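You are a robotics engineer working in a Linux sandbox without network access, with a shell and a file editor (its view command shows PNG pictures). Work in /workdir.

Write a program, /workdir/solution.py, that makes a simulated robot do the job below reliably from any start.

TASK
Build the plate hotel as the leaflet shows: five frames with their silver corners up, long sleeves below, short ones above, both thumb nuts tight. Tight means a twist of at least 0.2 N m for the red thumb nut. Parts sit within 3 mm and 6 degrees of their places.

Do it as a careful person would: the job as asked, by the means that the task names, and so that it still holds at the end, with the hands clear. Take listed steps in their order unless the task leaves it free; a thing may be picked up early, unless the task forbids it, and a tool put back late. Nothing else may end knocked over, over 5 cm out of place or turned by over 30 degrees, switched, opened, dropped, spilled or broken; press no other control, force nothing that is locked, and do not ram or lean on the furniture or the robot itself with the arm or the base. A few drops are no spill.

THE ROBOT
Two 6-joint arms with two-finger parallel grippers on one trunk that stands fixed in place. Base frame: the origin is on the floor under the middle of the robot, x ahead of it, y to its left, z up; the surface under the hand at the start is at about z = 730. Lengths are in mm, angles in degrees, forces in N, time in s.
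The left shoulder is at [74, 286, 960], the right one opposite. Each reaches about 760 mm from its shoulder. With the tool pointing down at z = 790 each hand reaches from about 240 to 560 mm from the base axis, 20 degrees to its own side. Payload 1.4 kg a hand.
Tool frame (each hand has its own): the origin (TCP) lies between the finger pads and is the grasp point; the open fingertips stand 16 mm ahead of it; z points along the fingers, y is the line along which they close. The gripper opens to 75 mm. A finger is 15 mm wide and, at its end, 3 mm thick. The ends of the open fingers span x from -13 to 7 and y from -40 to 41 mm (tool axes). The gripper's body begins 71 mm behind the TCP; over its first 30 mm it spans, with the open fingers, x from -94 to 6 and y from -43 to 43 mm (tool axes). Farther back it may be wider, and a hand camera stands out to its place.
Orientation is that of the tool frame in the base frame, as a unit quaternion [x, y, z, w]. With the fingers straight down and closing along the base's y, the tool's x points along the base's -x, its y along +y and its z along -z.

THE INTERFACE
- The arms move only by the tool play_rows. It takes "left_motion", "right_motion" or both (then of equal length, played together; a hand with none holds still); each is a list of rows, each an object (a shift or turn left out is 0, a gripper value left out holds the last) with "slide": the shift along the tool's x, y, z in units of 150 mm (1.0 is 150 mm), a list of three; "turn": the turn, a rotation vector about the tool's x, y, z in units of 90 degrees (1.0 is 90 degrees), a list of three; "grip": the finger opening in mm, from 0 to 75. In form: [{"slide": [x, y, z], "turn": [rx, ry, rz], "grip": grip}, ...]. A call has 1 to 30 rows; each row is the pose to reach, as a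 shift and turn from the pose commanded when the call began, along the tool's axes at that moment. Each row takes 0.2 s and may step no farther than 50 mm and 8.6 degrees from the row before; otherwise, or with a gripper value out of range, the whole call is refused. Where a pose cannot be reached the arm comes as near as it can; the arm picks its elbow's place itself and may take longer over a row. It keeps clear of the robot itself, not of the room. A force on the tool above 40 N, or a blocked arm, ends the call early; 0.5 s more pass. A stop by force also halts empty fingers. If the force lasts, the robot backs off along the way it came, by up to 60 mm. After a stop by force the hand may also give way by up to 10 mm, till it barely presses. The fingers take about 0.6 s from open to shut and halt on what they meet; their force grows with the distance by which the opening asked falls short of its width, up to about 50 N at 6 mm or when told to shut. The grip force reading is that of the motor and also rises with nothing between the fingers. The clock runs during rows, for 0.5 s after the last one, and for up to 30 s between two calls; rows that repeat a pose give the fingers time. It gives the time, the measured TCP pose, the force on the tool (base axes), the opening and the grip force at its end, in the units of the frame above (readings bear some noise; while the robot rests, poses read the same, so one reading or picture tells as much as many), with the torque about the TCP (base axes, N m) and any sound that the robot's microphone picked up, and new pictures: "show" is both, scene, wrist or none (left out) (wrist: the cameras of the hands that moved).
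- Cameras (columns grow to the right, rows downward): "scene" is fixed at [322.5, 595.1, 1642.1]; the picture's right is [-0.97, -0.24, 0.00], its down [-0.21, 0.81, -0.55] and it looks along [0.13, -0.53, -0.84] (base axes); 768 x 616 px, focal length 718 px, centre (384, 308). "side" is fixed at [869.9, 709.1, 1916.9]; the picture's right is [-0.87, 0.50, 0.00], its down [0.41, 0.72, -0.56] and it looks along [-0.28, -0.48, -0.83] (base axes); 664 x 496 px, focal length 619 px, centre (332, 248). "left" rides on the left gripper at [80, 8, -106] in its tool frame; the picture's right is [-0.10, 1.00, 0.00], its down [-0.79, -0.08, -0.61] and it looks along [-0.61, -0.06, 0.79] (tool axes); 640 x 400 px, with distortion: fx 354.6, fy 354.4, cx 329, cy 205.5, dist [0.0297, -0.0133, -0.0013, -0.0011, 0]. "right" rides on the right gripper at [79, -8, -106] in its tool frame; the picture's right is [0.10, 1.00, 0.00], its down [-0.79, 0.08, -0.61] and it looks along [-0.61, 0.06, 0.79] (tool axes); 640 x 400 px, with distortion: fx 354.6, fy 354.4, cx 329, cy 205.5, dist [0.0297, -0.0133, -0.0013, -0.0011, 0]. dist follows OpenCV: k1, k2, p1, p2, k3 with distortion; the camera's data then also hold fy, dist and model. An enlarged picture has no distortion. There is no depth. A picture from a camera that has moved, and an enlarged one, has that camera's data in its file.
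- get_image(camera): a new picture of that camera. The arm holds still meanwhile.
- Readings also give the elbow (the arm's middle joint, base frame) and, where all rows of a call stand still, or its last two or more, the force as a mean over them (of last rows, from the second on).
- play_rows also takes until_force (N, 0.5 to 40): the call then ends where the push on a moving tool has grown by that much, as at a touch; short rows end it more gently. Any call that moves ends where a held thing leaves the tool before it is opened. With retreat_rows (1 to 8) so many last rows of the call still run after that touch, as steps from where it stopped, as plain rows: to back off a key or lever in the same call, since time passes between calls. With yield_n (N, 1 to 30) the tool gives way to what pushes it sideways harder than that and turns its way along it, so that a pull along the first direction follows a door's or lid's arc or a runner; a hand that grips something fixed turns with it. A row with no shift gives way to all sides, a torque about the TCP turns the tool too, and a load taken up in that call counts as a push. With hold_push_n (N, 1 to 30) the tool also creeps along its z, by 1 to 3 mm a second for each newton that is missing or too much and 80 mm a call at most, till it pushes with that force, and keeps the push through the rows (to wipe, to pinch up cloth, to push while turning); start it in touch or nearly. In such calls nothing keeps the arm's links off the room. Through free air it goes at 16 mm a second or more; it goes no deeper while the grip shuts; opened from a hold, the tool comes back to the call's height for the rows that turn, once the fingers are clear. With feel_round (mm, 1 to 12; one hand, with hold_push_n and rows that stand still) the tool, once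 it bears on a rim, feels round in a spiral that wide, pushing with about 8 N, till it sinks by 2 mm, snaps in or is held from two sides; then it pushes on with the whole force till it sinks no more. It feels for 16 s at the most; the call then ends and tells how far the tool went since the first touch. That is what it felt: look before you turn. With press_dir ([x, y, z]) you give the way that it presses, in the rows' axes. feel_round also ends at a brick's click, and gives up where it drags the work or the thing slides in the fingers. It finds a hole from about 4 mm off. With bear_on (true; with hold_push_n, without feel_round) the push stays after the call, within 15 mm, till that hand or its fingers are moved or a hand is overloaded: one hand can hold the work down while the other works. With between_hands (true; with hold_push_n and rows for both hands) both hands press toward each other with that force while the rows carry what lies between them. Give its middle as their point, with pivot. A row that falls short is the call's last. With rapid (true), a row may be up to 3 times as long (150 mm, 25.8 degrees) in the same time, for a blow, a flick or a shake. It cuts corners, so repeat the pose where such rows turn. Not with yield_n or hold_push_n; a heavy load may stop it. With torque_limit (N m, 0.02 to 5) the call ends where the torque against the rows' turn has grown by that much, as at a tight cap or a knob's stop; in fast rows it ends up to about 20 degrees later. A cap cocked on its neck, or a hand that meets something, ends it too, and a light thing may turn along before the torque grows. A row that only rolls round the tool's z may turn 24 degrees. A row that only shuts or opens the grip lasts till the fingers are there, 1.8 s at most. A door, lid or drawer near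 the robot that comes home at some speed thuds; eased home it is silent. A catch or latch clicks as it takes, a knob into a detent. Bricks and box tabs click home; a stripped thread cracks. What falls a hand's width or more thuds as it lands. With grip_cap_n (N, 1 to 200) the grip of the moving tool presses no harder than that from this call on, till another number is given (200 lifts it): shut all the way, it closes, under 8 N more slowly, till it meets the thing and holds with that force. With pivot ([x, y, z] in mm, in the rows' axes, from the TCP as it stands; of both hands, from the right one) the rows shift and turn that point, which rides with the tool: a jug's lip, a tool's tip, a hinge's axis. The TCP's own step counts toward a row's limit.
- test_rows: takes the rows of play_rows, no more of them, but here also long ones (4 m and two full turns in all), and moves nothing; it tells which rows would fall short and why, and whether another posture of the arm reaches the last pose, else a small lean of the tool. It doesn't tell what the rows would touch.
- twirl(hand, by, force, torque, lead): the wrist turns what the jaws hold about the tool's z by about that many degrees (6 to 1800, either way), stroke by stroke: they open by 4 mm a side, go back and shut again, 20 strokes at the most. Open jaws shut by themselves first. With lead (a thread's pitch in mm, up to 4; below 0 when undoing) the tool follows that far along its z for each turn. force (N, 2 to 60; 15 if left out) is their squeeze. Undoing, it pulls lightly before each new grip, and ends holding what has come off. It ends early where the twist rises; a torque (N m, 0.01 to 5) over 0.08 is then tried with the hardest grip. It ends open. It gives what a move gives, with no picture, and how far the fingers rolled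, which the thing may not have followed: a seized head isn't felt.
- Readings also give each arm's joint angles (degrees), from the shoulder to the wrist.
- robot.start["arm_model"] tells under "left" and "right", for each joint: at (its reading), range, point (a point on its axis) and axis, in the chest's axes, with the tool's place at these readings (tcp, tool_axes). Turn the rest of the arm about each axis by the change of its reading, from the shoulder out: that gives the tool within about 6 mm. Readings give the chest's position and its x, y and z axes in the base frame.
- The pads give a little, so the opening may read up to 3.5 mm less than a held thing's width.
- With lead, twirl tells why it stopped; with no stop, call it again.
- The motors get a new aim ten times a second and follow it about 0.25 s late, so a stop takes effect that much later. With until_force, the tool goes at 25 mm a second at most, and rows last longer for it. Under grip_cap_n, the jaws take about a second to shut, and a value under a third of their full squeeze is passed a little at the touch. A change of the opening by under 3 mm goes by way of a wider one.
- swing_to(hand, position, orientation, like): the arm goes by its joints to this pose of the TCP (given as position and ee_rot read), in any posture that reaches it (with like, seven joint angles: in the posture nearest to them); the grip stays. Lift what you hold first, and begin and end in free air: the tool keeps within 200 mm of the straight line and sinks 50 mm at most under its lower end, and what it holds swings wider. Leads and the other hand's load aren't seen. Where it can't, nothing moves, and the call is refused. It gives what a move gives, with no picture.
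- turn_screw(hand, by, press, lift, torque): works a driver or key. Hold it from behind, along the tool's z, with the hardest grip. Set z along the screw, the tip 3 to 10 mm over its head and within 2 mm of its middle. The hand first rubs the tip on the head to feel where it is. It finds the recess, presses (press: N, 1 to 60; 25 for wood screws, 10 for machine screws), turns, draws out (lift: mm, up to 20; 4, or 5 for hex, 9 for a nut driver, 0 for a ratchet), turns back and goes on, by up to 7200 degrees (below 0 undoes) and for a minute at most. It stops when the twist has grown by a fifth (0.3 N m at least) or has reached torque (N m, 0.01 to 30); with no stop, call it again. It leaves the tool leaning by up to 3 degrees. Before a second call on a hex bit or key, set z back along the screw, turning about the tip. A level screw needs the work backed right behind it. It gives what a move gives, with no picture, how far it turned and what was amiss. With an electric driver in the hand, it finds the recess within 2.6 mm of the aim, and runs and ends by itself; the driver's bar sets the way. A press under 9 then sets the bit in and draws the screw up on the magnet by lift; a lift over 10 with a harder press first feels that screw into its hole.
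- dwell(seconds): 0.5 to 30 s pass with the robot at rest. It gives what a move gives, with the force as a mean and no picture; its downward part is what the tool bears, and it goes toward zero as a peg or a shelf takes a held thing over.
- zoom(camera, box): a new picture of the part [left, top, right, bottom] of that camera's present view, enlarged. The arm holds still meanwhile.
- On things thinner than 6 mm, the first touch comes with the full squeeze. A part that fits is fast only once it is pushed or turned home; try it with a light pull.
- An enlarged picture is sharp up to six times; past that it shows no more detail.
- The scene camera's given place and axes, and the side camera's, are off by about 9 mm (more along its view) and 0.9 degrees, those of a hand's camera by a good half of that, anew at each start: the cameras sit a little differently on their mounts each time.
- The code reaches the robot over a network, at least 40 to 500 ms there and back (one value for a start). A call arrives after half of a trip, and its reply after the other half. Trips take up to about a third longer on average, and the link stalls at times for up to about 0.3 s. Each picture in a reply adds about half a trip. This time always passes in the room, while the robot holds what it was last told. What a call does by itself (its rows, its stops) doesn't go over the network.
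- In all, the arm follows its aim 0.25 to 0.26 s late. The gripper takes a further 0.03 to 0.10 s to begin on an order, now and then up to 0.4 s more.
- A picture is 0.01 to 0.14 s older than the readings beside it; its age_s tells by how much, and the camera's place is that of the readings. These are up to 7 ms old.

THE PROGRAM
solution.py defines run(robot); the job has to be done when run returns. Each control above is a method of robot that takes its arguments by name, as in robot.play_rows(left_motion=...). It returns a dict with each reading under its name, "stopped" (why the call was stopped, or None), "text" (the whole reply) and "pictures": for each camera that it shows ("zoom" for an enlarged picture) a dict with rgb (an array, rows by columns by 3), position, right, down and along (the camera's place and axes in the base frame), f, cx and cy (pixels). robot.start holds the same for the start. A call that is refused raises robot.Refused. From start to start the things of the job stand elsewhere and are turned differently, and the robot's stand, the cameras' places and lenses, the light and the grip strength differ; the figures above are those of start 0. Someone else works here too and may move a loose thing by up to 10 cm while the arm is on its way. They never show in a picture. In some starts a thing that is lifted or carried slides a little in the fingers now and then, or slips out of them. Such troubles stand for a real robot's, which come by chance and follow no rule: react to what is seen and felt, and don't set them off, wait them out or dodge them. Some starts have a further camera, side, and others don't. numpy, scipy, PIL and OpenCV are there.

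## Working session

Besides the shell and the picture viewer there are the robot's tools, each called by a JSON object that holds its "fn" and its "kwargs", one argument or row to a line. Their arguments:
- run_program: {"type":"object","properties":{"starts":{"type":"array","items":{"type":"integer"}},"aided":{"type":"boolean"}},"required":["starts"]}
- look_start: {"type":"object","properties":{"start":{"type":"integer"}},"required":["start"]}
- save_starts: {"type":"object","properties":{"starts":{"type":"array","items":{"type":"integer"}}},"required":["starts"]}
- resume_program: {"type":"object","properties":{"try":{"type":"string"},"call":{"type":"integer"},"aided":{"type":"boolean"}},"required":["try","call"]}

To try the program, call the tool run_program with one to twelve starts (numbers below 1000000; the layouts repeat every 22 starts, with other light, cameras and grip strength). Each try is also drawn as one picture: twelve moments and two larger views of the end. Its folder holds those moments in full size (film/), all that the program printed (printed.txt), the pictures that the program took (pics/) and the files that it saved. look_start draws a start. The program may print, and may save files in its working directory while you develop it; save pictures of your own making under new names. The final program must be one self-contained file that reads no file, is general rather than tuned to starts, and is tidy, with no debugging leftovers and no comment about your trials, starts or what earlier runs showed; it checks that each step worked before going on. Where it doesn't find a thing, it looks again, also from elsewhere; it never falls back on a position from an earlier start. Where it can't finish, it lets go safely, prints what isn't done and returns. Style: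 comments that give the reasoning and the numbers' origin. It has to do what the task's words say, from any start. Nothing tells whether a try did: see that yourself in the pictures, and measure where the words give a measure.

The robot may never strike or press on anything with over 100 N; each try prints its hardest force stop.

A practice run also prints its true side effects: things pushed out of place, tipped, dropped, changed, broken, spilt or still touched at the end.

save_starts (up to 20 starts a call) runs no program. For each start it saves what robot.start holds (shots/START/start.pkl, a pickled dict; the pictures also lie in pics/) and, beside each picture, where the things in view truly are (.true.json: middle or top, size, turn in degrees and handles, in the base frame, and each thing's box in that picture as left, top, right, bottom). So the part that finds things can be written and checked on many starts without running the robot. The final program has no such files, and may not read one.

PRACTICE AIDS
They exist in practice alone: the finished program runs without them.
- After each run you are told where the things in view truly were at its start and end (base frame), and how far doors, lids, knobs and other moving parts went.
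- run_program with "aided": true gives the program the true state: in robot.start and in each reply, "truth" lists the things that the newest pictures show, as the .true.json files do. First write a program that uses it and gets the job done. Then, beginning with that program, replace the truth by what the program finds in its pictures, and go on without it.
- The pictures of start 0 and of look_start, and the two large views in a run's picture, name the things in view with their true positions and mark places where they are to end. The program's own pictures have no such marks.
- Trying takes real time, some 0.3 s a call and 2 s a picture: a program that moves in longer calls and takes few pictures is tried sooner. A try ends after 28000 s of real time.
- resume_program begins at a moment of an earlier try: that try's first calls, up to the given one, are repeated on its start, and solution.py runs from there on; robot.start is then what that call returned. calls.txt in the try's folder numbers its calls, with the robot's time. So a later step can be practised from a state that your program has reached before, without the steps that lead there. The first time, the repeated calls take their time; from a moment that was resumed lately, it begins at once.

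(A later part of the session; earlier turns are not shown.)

```bash
cd /workdir && cat dev/m3.py | head -290
```

```text
# ---------------------------------------------------------------- shapes

def corners(x0, x1, y0, y1, z0, z1):
    return np.array([(x, y, z) for x in (x0, x1) for y in (y0, y1) for z in (z0, z1)], float)


def prism(radius, z0, z1, x=0.):
    a = np.arange(12) * np.pi / 6
    return np.array([(x + radius * np.cos(b), radius * np.sin(b), z) for b in a for z in (z0, z1)])


def box_distance(X, box):
    return norm(np.maximum(np.maximum(box[..., 0] - X, X - box[..., 1]), 0))


def crossing(eye, X, boxes):
    """Where each ray from the eye through a point enters each box, as a share of the way; inf if it misses."""
    t = (boxes - eye[:, None]) / (X - eye + 1e-9)[:, None, :, None]
    enters, leaves = t.min(3).max(2), t.max(3).min(2)
    return np.where((enters < leaves) & (leaves > 0), enters, np.inf)


def contour(X, A, B, eye):
    """Which edge points, between faces of normals A and B, lie on the outline seen from the eye.

    Gives them with their tangents, turned so that the outside is to the same hand for all."""
    ray = X - eye
    a, b = (A * ray).sum(1), (B * ray).sum(1)
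    along = np.cross(A, B) * np.sign(a)[:, None]
    top = (A[:, 2] > .9) & (a < 0) | (B[:, 2] > .9) & (b < 0)
    return a * b < 0, along, top


def flanks(eye, x, radius, heights):
    """Outline of the side of an upright cylinder at (x, 0)."""
    spread = np.arccos(min(1., radius / np.hypot(eye[0] - x, eye[1])))
    sides = np.repeat([-1, 1], len(heights))
    a = np.arctan2(eye[1], eye[0] - x) + sides * spread
    X = np.c_[x + radius * np.cos(a), radius * np.sin(a), np.tile(heights, 2)]
    return X, -sides[:, None] * UP, sides != 0


class Slab:
    """A part made of boxes.  The `trim` boxes are of steel: they hide outline but have none."""

    def __init__(self, colour, boxes, trim, margin):
        self.colour, self.height = colour, boxes[0][5]
        self.boxes = np.sort(np.reshape(boxes + trim, (-1, 3, 2)), 2).astype(float)
        self.bounds = np.stack([self.boxes[..., 0].min(0), self.boxes[..., 1].max(0)], -1)
        self.hulls = [corners(*b) for b in boxes + trim]
        self.trim = np.arange(len(self.boxes)) >= len(boxes)
        edges = []
        for box in self.boxes[~self.trim]:
            for k in np.flatnonzero(np.ptp(box, axis=1) >= 15):
                i, j = (k + 1) % 3, (k + 2) % 3
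                for t in np.linspace(box[k, 0] + margin, box[k, 1] - margin, int(np.ptp(box[k]) / 4)):
                    for a, b in np.ndindex(2, 2):
                        e = np.zeros((3, 3))
                        e[0, [k, i, j]], e[1, i], e[2, j] = (t, box[i, a], box[j, b]), 2 * a - 1, 2 * b - 1
                        edges.append(e)
        self.edges = np.transpose(edges, (1, 0, 2))
        self.skin = self.edges[0][::7]
        self.marks = self.skin[::len(self.skin) // 8]

    def distance(self, X):
        return box_distance(X[..., None, :], self.boxes).min(-1)

    def outline(self, eye):
        seen, along, top = contour(*self.edges, eye)
        X, along, top = self.edges[0][seen], along[seen], top[seen]
        out = np.cross(along, X - eye)
        out /= norm(out)[:, None]
        beside, beyond, within = (np.isfinite(crossing(eye, X + k * out, self.boxes)) for k in (.3, 2, -1.5))
        free = ~(beside | beyond | within & self.trim).any(1)
        return X[free], along[free], top[free]


class Barrel:
    """A turned part that stands on its origin, as tiers of (radius, foot, top), the widest first."""

    def __init__(self, colour, *tiers):
        self.colour, self.tiers, (self.radius, _, self.height) = colour, tiers, tiers[0]
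        self.hulls = [prism(*tier) for tier in tiers]
        self.bounds = np.array([[-self.radius, self.radius]] * 2 + [[0, self.height]])
        self.boxes, self.skin = self.bounds[None] * [[.9], [.9], [1]], np.concatenate(self.hulls)[::3]
        self.marks = self.skin[::len(self.skin) // 8]

    def distance(self, X):
        return np.hypot(np.maximum(norm(X[..., :2]) - self.radius, 0), box_distance(X[..., 2:], self.bounds[2:]))

    def outline(self, eye):
        ring, pieces = about(2, np.arange(36) * 10 * DEG)[:, :, 0], []
        for tier in self.tiers:
            radius, foot, top = tier
            X = np.r_[ring * radius + foot * UP, ring * radius + top * UP]
            seen, *rim = contour(X, np.r_[ring, ring], np.repeat([-UP, UP], 36, 0), eye)
            sides = flanks(eye, 0, radius, np.arange(foot + 2, top - 1, 2.))
            piece = [np.r_[a[seen], b] for a, b in zip([X] + rim, sides)]
            for other in set(self.tiers) - {tier}:
                ray = piece[0] - eye
                nearest = -(ray[:, :2] @ eye[:2]) / (ray[:, :2] ** 2).sum(1)
                t = np.clip(nearest, *np.sort((np.array(other[1:])[:, None] - eye[2]) / ray[:, 2], 0))
                piece = [a[norm(eye[:2] + t[:, None] * ray[:, :2]) > other[0] + .3] for a in piece]
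            pieces.append(piece)
        return [np.concatenate(a) for a in zip(*pieces)]


class Rod:
    """The bare length of one of the base's rods."""

    def __init__(self, x, foot):
        self.x, self.heights = x, np.arange(ROD_TOP - 3, foot + 1, -1.)

    def outline(self, eye):
        return flanks(eye, self.x, ROD_RADIUS, self.heights)


class Fingers:
    """The fingers at an opening: their outline in the hand's own camera, in the tool frame."""
    colour = 'dark'
    # Straight stretches of one finger's outline, y counted from its pad.
    LINES = np.array([[(5.1, 3.3, 13), (5.1, 6.8, -6.3)], [(5.1, 8.9, -13.8), (5.4, 22.2, -46.2)],
                      [(-49.7, 2.1, -32.2), (-13, -.12, 9)], [(-4.3, -.2, 15.7), (1.4, .2, 17)],
                      [(4.2, 1.2, 17.3), (4.5, 1.7, 17.3)]])

    def __init__(self, opening):
        self.opening = opening

    def outline(self, eye):
        X = np.concatenate([np.linspace(a, b, n) for (a, b), n in zip(self.LINES, (10, 16, 16, 4, 2))])
        along = np.repeat(self.LINES[:, 1] - self.LINES[:, 0], (10, 16, 16, 4, 2), 0)
        X, along = X + [0, self.opening / 2, 0], along / norm(along)[:, None]
        return np.r_[X, X * [1, -1, 1]], np.r_[along, along * [-1, 1, -1]], np.ones(2 * len(X), bool)


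def hand_hulls(side, opening):
    """Convex pieces of a hand in its tool frame: fingers, body, wrist, camera stalk, camera."""
    levels = [corners(-9, 6, 0, 3, 17, 17), corners(-31, 6, 0, 7.7, -10, -10),
              corners(-68, 6, 1, 25, -52, -52), corners(-88, 6, 1, 25, -71, -71)]
    finger = [np.r_[a[::2], b[::2]] + [0, opening / 2, 0] for a, b in zip(levels, levels[1:])]
    y = 9 * SIGN[side]
    return finger + [h * [1, -1, 1] for h in finger] + [
        corners(-6, 6, -45, 45, -71, -55), corners(-94, 6, -45, 45, -101, -71), prism(36, -200, -101, -44),
        corners(-10, 85, y - 7, y + 7, -129, -115), corners(75, 108, y - 15, y + 15, -139, -105)]


# Sizes of the kit in mm, as measured in close pictures.  The rods and a frame's holes are SPAN
# to either side of the middle.  The white peg plate is fixed to the table and no part of the job.
SPAN, ROD_RADIUS, ROD_TOP = 84., 4., 214.
BOTH = (-1, 1)
SILVER_CORNERS = [b for s in BOTH for u in BOTH for b in ((54 * s, 68 * s, 44 * u, 47 * u, 12, 18),
                                                          (65 * s, 68 * s, 33 * u, 47 * u, 12, 18))]
SHAPES = {
    'base': Slab('dark', [(-102, 102, -52, 52, 0, 14)],
                 [(s * SPAN - 4, s * SPAN + 4, -4, 4, 14, ROD_TOP) for s in BOTH], 8),
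    'frame': Slab('dark', [b for s in BOTH for b in ((-68, 68, 31 * s, 47 * s, 6, 12), (52 * s, 68 * s, -47, 47, 6, 12),
                                                     (68 * s, 99 * s, -15.5, 15.5, 0, 12))], SILVER_CORNERS, 3.5),
    'plate': Slab('white', [(-99, 99, -44, 44, 5.8, 6)],
                  [(x - 3, x + 3, 23 * s, 29 * s, 6, 16) for x in (-81, -27, 27, 81) for s in BOTH], 8),
    'long': Barrel('blue', (9., 0., 40.)), 'short': Barrel('yellow', (9., 0., 24.)),
    'nut': Barrel('red', (13.6, 5., 16.), (8.25, 0., 5.))}
# The robot's own trunk, a table-like plate behind the work.
TRUNK = np.array([[-100., 175.], [-430., 430.], [810., 895.]])


# ---------------------------------------------------------------- pictures

# Mixes of red, green and blue in which a part of the named colour is darker than all around it.
MIXES = {'dark': (1 / 3, 1 / 3, 1 / 3), 'white': (-.6, -.6, -.6), 'blue': (1, 0, -.55), 'yellow': (-.32, -.32, 1),
         'red': (-.55, 1, 0), 'steel': np.eye(3)}


def sample(image, uv):
    """The image at any array of pixel places."""
    shape = uv.shape[:-1]
    rows = np.resize(uv.astype(np.float32), (int(np.prod(shape)) // 1024 + 1, 1024, 2))
    values = cv2.remap(image, rows, None, cv2.INTER_LINEAR, borderMode=cv2.BORDER_REPLICATE)
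    return values.reshape((-1,) + image.shape[2:])[:int(np.prod(shape))].reshape(shape + image.shape[2:])


class View:
    def __init__(self, camera, picture):
        self.camera, self.rgb, self.dist = camera, picture['rgb'], picture.get('dist')
        self.f = np.array([picture['f'], picture.get('fy', picture['f'])])
        self.c = np.array([picture['cx'], picture['cy']]) - .5
        self.size = np.array(self.rgb.shape[1::-1])
        axes = np.array([picture['right'], picture['down'], picture['along']]).T
        self.given = pose(picture['position'], Rotation.from_matrix(axes).as_matrix())
        self.mixes = {}

    def mix(self, colour):
        if colour not in self.mixes:
            self.mixes[colour] = cv2.GaussianBlur(np.float32(self.rgb) @ np.float32(MIXES[colour]), (0, 0), .7)
        return self.mixes[colour]

    def bend(self, u):
        if self.dist is None:
            return u
        k1, k2, p1, p2, _ = self.dist
        x, y = u[..., 0], u[..., 1]
        r = np.minimum(x * x + y * y, 2)
        g = 1 + k1 * r + k2 * r * r
        return np.stack([x * g + 2 * p1 * x * y + p2 * (r + 2 * x * x),
                         y * g + p1 * (r + 2 * y * y) + 2 * p2 * x * y], -1)

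    def px(self, X):
        """Pixels of points in the camera's frame."""
        return self.bend(X[..., :2] / np.maximum(X[..., 2:], 5)) * self.f + self.c

    def ray(self, uv):
        u = (np.asarray(uv, float) - self.c) / self.f
        return np.append(2 * u - self.bend(u), 1)

    def inside(self, uv, border=4):
        return ((uv > border) & (uv < self.size - border)).all(-1)

    def grain(self, T):
        """How many pixels an edge of a part at T is unsure by: half a pixel of blur, 0.08 mm of shape."""
        return .5 + .08 * self.f[0] / norm(T[:3, 3])

    def depths(self, hulls):
        """Rough depth picture of convex pieces given in the camera's frame, each grown by two pixels."""
        depth = np.full(self.rgb.shape[:2], np.inf, np.float32)
        for hull in sorted((h for h in hulls if h[:, 2].max() > 20), key=lambda h: -h[:, 2].mean()):
            # What reaches behind the camera is cut off just before it.
            a, b = hull[hull[:, 2] > 20, None], hull[hull[:, 2] <= 20]
            hull = np.r_[a[:, 0], (a + (b - a) * (a[..., 2:] - 20) / (a - b)[..., 2:]).reshape(-1, 3)]
            outline = cv2.convexHull(np.clip(self.px(hull), -3e4, 3e4).round().astype(np.int32))
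            cv2.fillConvexPoly(depth, outline, float(hull[:, 2].min()))
        return cv2.erode(depth, np.ones((5, 5), np.uint8))


class Trace:
    """The visible outline of a shape at pose T in the camera's frame, and how it moves with T."""

    def __init__(self, view, shape, T, hidden):
        X, along, top = shape.outline(inv(T)[:3, 3])
        Y = apply(T, X)
        uv = view.px(Y)
        keep = view.inside(uv) & (Y[:, 2] > 20)
        keep[keep] = ~hidden(Y[keep])
        self.share, self.X, self.uv, self.top = keep.sum() / max(1, len(keep)), X[keep], uv[keep], top[keep]
        d = view.px(apply(T, self.X + .2 * along[keep])) - self.uv
        self.normal = d[:, ::-1] * [1, -1] / (norm(d)[:, None] + 1e-9)
        steps = np.diag([.1] * 3 + [1e-3] * 3)
        self.flow = np.stack([(view.px(apply(T @ twist(e), self.X)) - self.uv) / e.sum() for e in steps], -1)
        self.J = np.einsum('nk,nkj->nj', self.normal, self.flow)


def rough_fit(view, shape, trace, S):
    """Grid search along the three ways in which the outline is least sure; S is the pose's covariance."""
    L = np.linalg.cholesky(S)
    pick = np.linspace(0, len(trace.X) - 1, min(len(trace.X), 90)).astype(int)
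    flow = trace.flow[pick] @ L
    power, modes = np.linalg.eigh(np.einsum('nki,nkj->ij', flow, flow) / len(pick))
    sigma, modes = np.sqrt(power[-3:]), modes[:, -3:]
    if sigma[-1] < 1.5:
        return np.zeros(6), 4.
    step = max(2., sigma[-1] / 6)
    axes = [np.arange(-n, n + 1) * step / s for s, n in zip(sigma, 3.2 * sigma // step)]
    grid = np.stack(np.meshgrid(*axes), -1).reshape(-1, 3)
    grid = grid[norm(grid) < 3.3]
    image = view.mix(shape.colour)
    image = np.log(image + 30) if shape.colour == 'dark' else image / 60
    slope = np.dstack(np.gradient(cv2.GaussianBlur(image, (0, 0), .8 * step))[::-1]) * step
    found = sample(slope, trace.uv[pick] + np.einsum('nkj,gj->gnk', flow @ modes, grid))
    score = np.clip((found * trace.normal[pick]).sum(-1), -.1, .2).mean(1) - .001 * norm(grid) ** 2
    return L @ modes @ grid[score.argmax()], 2.5 * step


def edge_offsets(view, shape, trace, reach, shaded):
    """How far outward of each outline point the picture's edge lies, and its strength."""
    s = np.arange(-reach - 1, reach + 1.01, .5)
    level = sample(view.mix(shape.colour), trace.uv[:, None] + s[:, None] * trace.normal[:, None])
    merit = slope = level[:, 2:] - level[:, :-2]
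    if shape.colour == 'dark':
        # Where a part meets the table its shadow smears the edge outward; the relative slope is truer.
        slope = np.where(shaded[:, None], slope * 80 / (10 + level[:, 1:-1]), slope)
        merit = slope / (30 + level[:, :-2])
    i = (merit * np.exp(-.5 * (s[1:-1] / (reach + 1)) ** 2))[:, 1:-1].argmax(1) + 1
    row = np.arange(len(i))
    for _ in range(2):
        i = np.clip(i + (slope[row, i + 1] > slope[row, i]) - (slope[row, i - 1] > slope[row, i]), 1, len(s) - 4)
    a, b, c = slope[row, i - 1], slope[row, i], slope[row, i + 1]
    return s[1:-1][i] + .5 * np.clip(.5 * (a - c) / np.minimum(a - 2 * b + c, -1e-3), -1, 1), b


class Fit:
```

```bash
cd /workdir && cat dev/m3.py | tail -n +291; cat dev/m5.py
```

```text
    """A shape fitted to a picture's edges, from pose T with covariance S.

    It holds the pose found, the information H and pull g that the edges alone give about it,
    the share of the outline that is in sight, and how much of that met an edge (good)."""

    def __init__(self, view, shape, T, S, hidden, resting):
        trace = Trace(view, shape, T, hidden)
        self.good, self.share = 0., trace.share
        if len(trace.X) < 12:
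            return
        jump, reach = rough_fit(view, shape, trace, S)
        self.T, bloom, grain = T @ twist(jump), 0., view.grain(T)
        # The last unknown is by how many pixels blur and glare shift all edges outward.
        prior = np.diag([0.] * 6 + [1 / .3 ** 2])
        prior[:6, :6] = np.linalg.inv(S)
        for reach in np.geomspace(reach, 2.5 * grain + 1, 5):
            trace = Trace(view, shape, self.T, hidden)
            if len(trace.X) < 12:
                return
            shaded = ~trace.top & resting
            offset, strength = edge_offsets(view, shape, trace, reach, shaded)
            J, step = np.c_[trace.J, np.ones(len(offset))], np.zeros(7)
            trust = (strength > 4) * np.where(shaded, .15, 1) / grain ** 2
            away = np.r_[untwist(inv(T) @ self.T), bloom]
            for width in (.4, .25, .18):
                miss = offset - bloom - J @ step
                w = trust / (1 + (miss / (reach * width)) ** 2)
                H = J.T @ (w[:, None] * J)
                step = np.linalg.solve(H + prior, J.T @ (w * (offset - bloom)) - prior @ away)
            miss = offset - bloom - J @ step
            self.T, bloom = self.T @ twist(step[:6]), bloom + step[6]
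        # Neighbouring edge points err alike, so four count as one.
        self.H = (H[:6, :6] - np.outer(H[6, :6], H[6, :6]) / (H[6, 6] + prior[6, 6])) / 4
        self.g = J[:, :6].T @ (w * miss) / 4
        met = (strength > 4) & (abs(miss) < 1.6 * grain)
        self.met, self.trace = met, trace  # DEV
        if met.sum() >= 12:
            # Black before black shows no edge, and so speaks neither for nor against the fit.
            inner, outer = (sample(view.mix(shape.colour), trace.uv + k * (1.5 + 2 * grain) * trace.normal) for k in BOTH)
            mute = np.maximum(inner, outer) < .65 * np.median(inner[met]) + .35 * np.median(outer[met])
            self.good = met.sum() / (len(met) - .75 * (mute & ~met).sum() * (shape.colour == 'dark'))


class RodFit:
    """The like for a rod.  Steel may be lighter or darker than what lies behind it, so the rod is
    found as the straight line along which short pieces show two sharp edges, its width apart."""

    def __init__(self, view, shape, T, S, hidden, resting):
        trace = Trace(view, shape, T, hidden)
        self.good, self.share, self.T = 0., trace.share, T
        if len(trace.X) < 12:
            return
        side = np.sign(trace.normal @ trace.normal[0])
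        J, z = trace.J * side[:, None], trace.X[:, 2]
        reach = 3.5 * np.sqrt(np.einsum('ni,ij,nj->n', J, S, J).max()) + 2
        s = np.arange(-reach, reach, .25)
        level = sample(view.mix('steel'), trace.uv[:, None] + s[:, None] * (trace.normal * side[:, None])[:, None])
        slope, piece = np.gradient(level, .25, axis=1), (ROD_TOP - 3 - z) // 8
        pieces = [[(piece == k) & (side == u) for u in BOTH] for k in np.unique(piece)]
        pieces = [p for p in pieces if min(map(np.sum, p)) >= 4]
        if not pieces:
            return
        edges = np.sqrt([[norm(slope[m].mean(0)) for m in p] for p in pieces])
        rows = np.array([J[a | b].mean(0) for a, b in pieces])
        # The line may slant only as far as the rod's lean is in doubt.
        slant = 3 * np.sqrt((rows[-1] - rows[0]) @ S @ (rows[-1] - rows[0])) + .01
        t = np.array([z[a | b].mean() for a, b in pieces])
        t = (t - t.mean()) / max(np.ptp(t), 1)
        lines = s[:, None, None] + np.linspace(-slant, slant, 21)[:, None] * t
        met = np.array([[np.interp(lines[..., k], s, e, 0, 0) for e in pair] for k, pair in enumerate(edges)])
        score = np.minimum(met, 5).mean((0, 1)) + .2 * met.mean((0, 1)) - .4 * (s[:, None] / reach) ** 2
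        i, j = np.unravel_index(score.argmax(), score.shape)
        rival = score[abs(s - s[i]) > 3 * view.grain(T) + 1].max(initial=0)
        self.good = (met[..., i, j].min(1) > 1.5).mean() * (score[i, j] > 1.12 * rival)
        w = 1 / view.grain(T) ** 2 * min(1, 4 / len(rows))
        self.H, self.g = w * rows.T @ rows, w * rows.T @ lines[i, j]
        trace.uv = trace.uv + np.interp(-z, -np.array([z[a | b].mean() for a, b in pieces]), lines[i, j])[:, None] * trace.normal * side[:, None]; self.trace, self.met, self.rod = trace, np.ones(len(z), bool), (score[i, j], rival, lines[i, j])  # DEV


# ---------------------------------------------------------------- what is where

class Part:
    """A thing on the table.  Its pose is `rest` with the filter's twist, relative to its holder:
    a hand's side, the base that it is stacked on, or None for the room."""

    def __init__(self, kind):
        self.kind, self.shape, self.votes = kind, SHAPES.get(kind), 1
        self.rest, self.holder = np.eye(4), None


def adjoint(T):
    """Turns a twist in the frame T into one in the outer frame."""
    R = T[:3, :3]
    return np.block([[R, np.cross(T[:3, 3], R.T).T], [0 * R, R]])


# No fit is trusted beyond FLOOR.  STRAY is what the arm model misses at a joint, SAG how far a link bends per N m.
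FLOOR = np.array([.12] * 3 + [.06 * DEG] * 3)
STRAY = np.array([.08, .08, .1, .12, .12, .12]) * DEG
SAG = np.array([0, 0, .5]) * DEG


class Belief:
    """One Kalman filter over the errors of arms and cameras and the poses of all parts."""

    def __init__(self, arms):
        self.arms, self.parts, self.slots = arms, [], {}
        self.x, self.P = np.zeros(0), np.zeros((0, 0))
        self.mounts, self.faded = {}, {}
        # The cameras' errors are those that the robot's description names.
        for camera in ('scene', 'side'):
            self.renew(camera, [7, 7, 15] + [.7 * DEG] * 3)
        for side in SIGN:
            self.renew(side, [3.5, 3.5, 7] + [.5 * DEG] * 3)
            self.renew((side, 'zero'), [1.5 * DEG] * 6)
            self.renew((side, 'sag'), [.15 * DEG, .25 * DEG, .4 * DEG])
            self.renew((side, 'lash'), [.04 * DEG] * 6)
            self.renew((side, 'stray'), STRAY)

    def renew(self, key, sigma):
        """Start a block of the state afresh, at zero with these standard deviations."""
        if key not in self.slots:
            self.slots[key] = np.arange(len(sigma)) + len(self.x)
            self.x, self.P = np.pad(self.x, (0, len(sigma))), np.pad(self.P, (0, len(sigma)))
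        i = self.slots[key]
        self.x[i], self.P[i], self.P[:, i] = 0, 0, 0
        self.P[i, i] = np.square(sigma)

    def doubt(self, part, across, up=0., yaw=0., tilt=0.):
        """Covariance in the part's own axes of a pose that is unsure by so many mm and degrees."""
        R = np.kron(np.eye(2), self.where(part)[:3, :3])
        return R.T @ np.diag(np.square([across, across, up, tilt * DEG, tilt * DEG, yaw * DEG])) @ R

    def loosen(self, part, *doubt):
        self.P[np.ix_(self.slots[part], self.slots[part])] += self.doubt(part, *doubt)

    def put(self, part, T, doubt, holder=None):
        part.rest, part.holder = inv(self.where(holder)) @ T, holder
        self.renew(part, np.zeros(6))
        self.loosen(part, *doubt)
        if part not in self.parts:
            self.parts.append(part)

    def forget(self, part):
        self.parts = [p for p in self.parts if p is not part]

    def loose(self, *kinds):
        return [p for p in self.parts if p.holder is None and p.kind in kinds]

    def fade(self, side):
        """Let what the arm model misses fade as the posture changes."""
        q, i = self.arms[side].q, self.slots[side, 'stray']
        keep = np.exp(-norm(q - self.faded.get(side, q)) / (30 * DEG))
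        self.faded[side] = q
        self.x[i] *= keep
        self.P[i] *= keep
        self.P[:, i] *= keep
        self.P[i, i] += (1 - keep ** 2) * STRAY ** 2

    def slack(self, side, q):
        """True joint angles less the read ones, apart from the play."""
        zero, sag, stray = (self.x[self.slots[side, k]] for k in ('zero', 'sag', 'stray'))
        return zero + stray + np.r_[0, SAG + sag, 0, 0] * self.arms[side].torques(q)

    def joints(self, side):
        arm = self.arms[side]
        return arm.q + self.slack(side, arm.q) + (self.x[self.slots[side, 'lash']] - LASH) * arm.play

    def where(self, thing):
        """True pose of a part, of a hand (given by its side) or of the camera that took a view."""
        if thing is None:
            return np.eye(4)
        if thing in SIGN:
            return fk(thing, self.joints(thing))
        if isinstance(thing, View):
            given = self.where(thing.camera) @ self.mounts[thing.camera] if thing.camera in SIGN else thing.given
            return given @ twist(self.x[self.slots[thing.camera]])
        own = twist(self.x[self.slots[thing]]) if thing in self.slots else np.eye(4)
        return self.where(thing.holder) @ thing.rest @ own

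    def sway(self, thing):
        """How that pose moves with the state, as twists in the room."""
        J = np.zeros((6, len(self.x)))
        if thing in SIGN:
            arm = self.arms[thing]
            places, axes = chain(thing, self.joints(thing))[1:]
            screws = np.c_[np.cross(places, axes), axes].T
            J[:, self.slots[thing, 'zero']] = J[:, self.slots[thing, 'stray']] = screws
            J[:, self.slots[thing, 'lash']] = screws * arm.play
            J[:, self.slots[thing, 'sag']] = (screws * arm.torques(arm.q))[:, 1:4]
        elif isinstance(thing, View):
            J = self.sway(thing.camera if thing.camera in SIGN else None)
            J[:, self.slots[thing.camera]] = adjoint(self.where(thing))
        elif thing is not None:
            J = self.sway(thing.holder)
            if thing in self.slots:
                J[:, self.slots[thing]] = adjoint(self.where(thing))
        return J

    def relation(self, view, part):
        """A part's pose in a view's camera, and how it moves with the state."""
        T = self.where(part)
        return inv(self.where(view)) @ T, adjoint(inv(T)) @ (self.sway(part) - self.sway(view))

    def depths(self, view, parts):
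        """Depth picture of these parts and of the robot."""
        hulls = [apply(T, h) for p in parts for T in [self.where(p)] for h in p.shape.hulls]
        hulls.append(corners(*TRUNK.ravel()))
        for side, arm in self.arms.items():
            T, joints, axes = chain(side, self.joints(side))
            hulls += [apply(T, h) for h in hand_hulls(side, arm.opening)[:8 if side == view.camera else None]]
            if side != view.camera:
                joints[5] -= 70 * axes[4]
                hulls += [np.concatenate([p + corners(*[-36, 36] * 3) for p in joints[i:i + 2]]) for i in range(1, 5)]
        back = inv(self.where(view))
        return view.depths([apply(back, h) for h in hulls])

    def cover(self, view, but):
        """Gives a test of which points in the camera's frame are hidden by the robot or by other parts."""
        depth, eye = self.depths(view, []), self.where(view)
        others = [(inv(self.where(p)) @ eye, p.shape.boxes + [[-.7, .7], [-.7, .7], [0, 0]]) for p in self.parts if p is not but]

        def hidden(Y):
            out = depth[tuple(view.px(Y).round().astype(int).T[::-1])] < Y[:, 2]
            for T, boxes in others:
                out |= crossing(T[:3, 3], apply(T, Y), boxes).min(1) < 1 - 2 / Y[:, 2]
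            return out
        return hidden

    def measure(self, view, part, shape, hidden, least, search=None):
        """Fit a shape at a part's pose; a good fit updates the state.  Gives the fit.

        `search` is the pose's covariance to search with, where that isn't the filter's."""
        for side in {view.camera, part.holder} & set(SIGN):
            self.fade(side)
        T, J = self.relation(view, part)
        floor = (FLOOR * (6 if part.kind == 'plate' else 1)) ** 2
        S = (J @ self.P @ J.T if search is None else search) + np.diag(floor)
        fit = (RodFit if isinstance(shape, Rod) else Fit)(view, shape, T, S, hidden, part.holder not in SIGN)
        fit.taken = fit.good >= least
        FITS.append((part, fit))  # DEV
        if fit.taken:
            damp = np.linalg.inv(np.eye(6) + fit.H * floor)
            H, g, prior = damp @ fit.H, damp @ fit.g, self.x
            for _ in range(2):
                T, J = self.relation(view, part)
                gain = self.P @ J.T @ np.linalg.inv(np.eye(6) + H @ J @ self.P @ J.T)
                self.x = prior + gain @ (g - H @ (untwist(inv(fit.T) @ T) - J @ (self.x - prior)))
            self.P = self.P - gain @ (H @ J @ self.P)
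            self.P = (self.P + self.P.T) / 2
        return fit

    def see(self, view, part, least=.6, search=None):
        return self.measure(view, part, part.shape, self.cover(view, part), least, search)

    def see_rod(self, view, base, end, foot):
        """Measure the rod at one end of the base, as far as it stands bare above `foot`."""
        return self.measure(view, base, Rod(end * SPAN, foot), self.cover(view, base), .5)

    def see_fingers(self, view):
        """The fingers' shape is known, so their outline tells where the camera sits on the hand."""
        fingers = Part('fingers')
        fingers.holder = view.camera
        return self.measure(view, fingers, Fingers(self.arms[view.camera].opening), lambda Y: Y[:, 2] < 0, .6)


# ---------------------------------------------------------------- finding things

CELL = 3.5
GROUND = np.stack(np.meshgrid(np.arange(170, 920, CELL), np.arange(-640, 600, CELL), TABLE + 7, indexing='ij'), -1)[:, :, 0]
# The peg plate lies across the table, right in front of the robot.
PLATE_AREA = (GROUND[..., 0] > 230) & (GROUND[..., 0] < 560) & (abs(GROUND[..., 1]) < 180)


@lru_cache(None)
def stencils(kind):
    """Yaws, and for each a flat part from above: weights that sum to 1 where it is dark, to -1 next to that."""
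    shape, steps = SHAPES[kind], np.arange(-38, 39) * CELL
    X = np.stack(np.meshgrid(steps, steps, shape.height, indexing='ij'), -1)[:, :, 0]
    yaws, out = np.arange(84, 97, 2) * DEG if kind == 'plate' else np.arange(24) * np.pi / 24, []
    for yaw in yaws:
        d = shape.distance(X @ about(2, yaw))
        dark, light = d == 0, (d > 3) & (d < 18)
        if kind == 'plate':
            dark = (d > 0) & (d < CELL)
            light = (d < 14) & ~dark
        out.append(np.float32(dark / dark.sum() - light / light.sum()))
    return yaws, out


def flat_guesses(view, eye, hidden, kind):
    """Poses at which the picture, laid onto the table, looks like a flat part of this kind."""
    X = apply(inv(eye), GROUND)
    uv = view.px(X)
    known = view.inside(uv) & (X[..., 2] > 50) & (sample(np.float32(hidden), uv) == 0)
    if known.sum() < 500:
        return []
    level = sample(view.mix('dark'), uv)
    level = np.uint8(np.where(known, level, np.percentile(level[known], 60)))
    if kind == 'plate':
        # It is hardly lighter than the table, but a thin dark seam runs round it.
        like = np.clip(cv2.morphologyEx(level, cv2.MORPH_BLACKHAT, np.ones((5, 5))) / (level + 1.) / .1, 0, 1)
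    else:
        table = cv2.blur(cv2.dilate(cv2.medianBlur(level, 7), np.ones((41, 41))), (41, 41))
        like = np.clip((.75 - level / (table + 1.)) / .25, 0, 1) - .5
    yaws, masks = stencils(kind)
    scores = np.array([cv2.filter2D(np.float32(like * known), -1, mask) for mask in masks])
    best = scores.max(0)
    likely = (best > .25) & PLATE_AREA if kind == 'plate' else best > .55
    peaks = sorted(np.argwhere(likely & (best == cv2.dilate(best, np.ones((17, 17))))), key=lambda p: -best[tuple(p)])
    return [flat(*GROUND[i, j, :2], yaws[scores[:, i, j].argmax()]) for i, j in peaks[:6]]


def blobs(view, colour):
    """Convex outlines of the patches of a colour; the picture's median counts as white."""
    rgb = view.mix('steel') + 10
    r, g, b = np.log(rgb / np.median(rgb[::4, ::4], (0, 1))).transpose(2, 0, 1)
    mask = {'blue': (b - r > .35) & (b - g > .17), 'yellow': (g - b > .27) & (r - g < .7 * (g - b)) & (r - g > .03),
            'red': (r - g > .35) & (g - b < .3)}[colour]
    patches = cv2.findContours(np.uint8(mask), cv2.RETR_EXTERNAL, cv2.CHAIN_APPROX_NONE)[0]
    return [np.float32(cv2.convexHull(p)[:, 0]) for p in patches if cv2.contourArea(p) > 25]


def barrel_guesses(view, eye, hidden, kind, floor):
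    """Poses, standing or lying, that explain the patches of a small part's colour."""
    shape, found = SHAPES[kind], []
    # A sleeve is alike at both ends; a nut may also lie the other way round, or on its head.
    turns = np.r_[[np.eye(3)], about(2, np.arange(12) * np.pi / 12) @ about(1, np.pi / 2)]
    turns = np.r_[turns, turns @ about(0, np.pi)] if kind == 'nut' else turns
    for blob in blobs(view, shape.colour):
        moments = cv2.moments(blob)
        middle = np.array([moments['m10'], moments['m01']]) / moments['m00']
        ray, options = eye[:3, :3] @ view.ray(middle), []
        if ray[2] > -.2 or hidden[int(middle[1]), int(middle[0])] or not view.inside(blob, 2).all():
            continue
        for R in turns:
            rise = shape.height / 2 if abs(R[2, 2]) > .5 else shape.radius
            at = lambda z: eye[:3, 3] + ray * (z + rise - eye[2, 3]) / ray[2]
            T = pose(at(floor(at(TABLE + 3))) - shape.height / 2 * R[:, 2], R)
            drawn = cv2.convexHull(np.float32(view.px(apply(inv(eye) @ T, np.concatenate(shape.hulls)))))
            common = cv2.intersectConvexConvex(drawn, blob)[0]
            # Most parts stand, so standing wins a near tie.
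            options.append((common / (cv2.contourArea(drawn) + moments['m00'] - common) + .03 * (R[2, 2] > .5), T))
        overlap, T = max(options, key=lambda o: o[0])
        if overlap > .6:
            found.append(T)
    return found


KIT = {'base': 1, 'frame': 5, 'long': 4, 'short': 4, 'nut': 2}
SINGLE = ('plate', 'base')


class World(Belief):
    """The belief, kept in step with what pictures show: parts turn up, move and vanish."""

    def __init__(self, arms):
        super().__init__(arms)
        self.fallen = set()

    def middle(self, part):
        return apply(self.where(part), [0, 0, part.shape.height / 2])

    def lose(self, part):
        self.forget(part)
        self.fallen.add(part.kind)

    def missing(self):
        """The kinds of which fewer are known than there should be."""
        return [kind for kind, count in {'plate': 1, **KIT}.items() if sum(p.kind == kind for p in self.parts) < count]

    def room(self):
        """The peg plate's place, by which the table and all around it are known; None till it is found."""
        plates = self.loose('plate')
        return flat(*self.where(plates[0])[:2, 3], wrap(yaw_of(self.where(plates[0])) + np.pi / 2, np.pi)) if plates else None

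    def on_table(self, p, margin=0.):
        """The table as measured from the peg plate, less the corner in which the leaflet stands."""
        x, y, _ = np.moveaxis(apply(inv(self.room()), p), -1, 0)
        return (x > margin - 125) & (abs(y) < 490 - margin) & (x < np.where(y > -130 - margin, 335, 500) - margin)

    def floor(self, p):
        """Height of what lies under a point: the table, or the top of a flat thing."""
        return max([TABLE] + [TABLE + part.shape.height for part in self.loose(*SINGLE)
                              if (abs(apply(inv(self.where(part)), p)[:2]) < part.shape.bounds[:2, 1]).all()])

    def survey(self, view):
        """Measure all parts in a view, and look for new ones.  Gives the parts that it showed."""
        eye, seen = self.where(view), []
        # Large near parts go first: they set the camera's pose right for the small ones.
        for part in sorted(self.parts, key=lambda p: (p.shape.colour != 'dark', norm(self.middle(p) - eye[:3, 3]))):
            if part.holder is None or part.holder in SIGN:
                fit = self.see(view, part)
                if fit.taken:
                    seen.append(part)
                    part.votes = min(part.votes + 1, 2)
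                elif fit.share > .6 and seen and part.holder is None:
                    part.votes = max(part.votes - 1, 0)
        for kind in ('plate', *KIT):
            if kind not in SINGLE or not any(p in seen or p.votes == 2 for p in self.loose(kind)):
                seen += self.discover(view, kind, seen)
        self.parts = [p for p in self.parts if p.votes > 0 or p.kind in SINGLE]
        return seen

    def discover(self, view, kind, seen):
        """Add the parts of a kind that a view shows besides those seen; each replaces what was thought to be there."""
        eye, found, small = self.where(view), [], isinstance(SHAPES[kind], Barrel)
        known = [p for p in self.parts if p.kind != 'plate' and (p in seen or p.holder is not None)]
        hidden = np.isfinite(self.depths(view, [p for p in known if p.shape.colour == SHAPES[kind].colour]))
        # A part that has fallen may have come to rest on another, higher and aslant.
        up, tilt = (6, 4) if kind in self.fallen else (1.5, 1.5) if small else (.1, .05)

        def replaced(old, T):
            if old in known + found or old.kind in SINGLE:
                return old.kind == kind and kind in SINGLE
            return isinstance(old.shape, Barrel) == small and norm(self.middle(old) - T[:3, 3]) < (20 if small else 70)

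        for T in barrel_guesses(view, eye, hidden, kind, self.floor) if small else flat_guesses(view, eye, hidden, kind):
            if self.room() is not None and not self.on_table(T[:3, 3], -25):
                continue
            part, before = Part(kind), self.parts
            self.parts = [old for old in before if not replaced(old, T)]
            self.put(part, T, (40, up, 10, tilt))
            if not self.see(view, part, .72, self.doubt(part, 4, max(up, 1), 4, max(tilt, 1))).taken:
                self.parts = before
            elif kind in SINGLE:
                self.restack(part)
                return [part]
            else:
                found.append(part)
        return found

    def restack(self, base):
        """What was stacked on a base that has been found anew goes with it, each part on the rod that it was on."""
        for part in self.stack() if base.kind == 'base' else ():
            if self.where(base)[:3, 0] @ self.where(part.holder)[:3, 0] < 0:
                part.rest = pose(R=about(2, np.pi)) @ part.rest
            part.holder = base

    def stack(self):
        return [p for p in self.parts if isinstance(p.holder, Part)]

    def turned_over(self, view, part):
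        """Whether a view fits a part clearly better the other way up; if so, that is believed from now on."""
        T, hidden = self.relation(view, part)[0], self.cover(view, part)
        over = pose([0, 0, part.shape.bounds[2, 1]], about(0, np.pi))
        same, other = (Fit(view, part.shape, T @ turn, self.doubt(part, 3, 1.5, 2, 1.5), hidden, True).good
                       for turn in (np.eye(4), over))
        say('  way up', part.kind, same, other)  # DEV
        if other > same + .06:
            self.put(part, self.where(part) @ over, (5, 2, 2, 2))
        return other > same + .06
```

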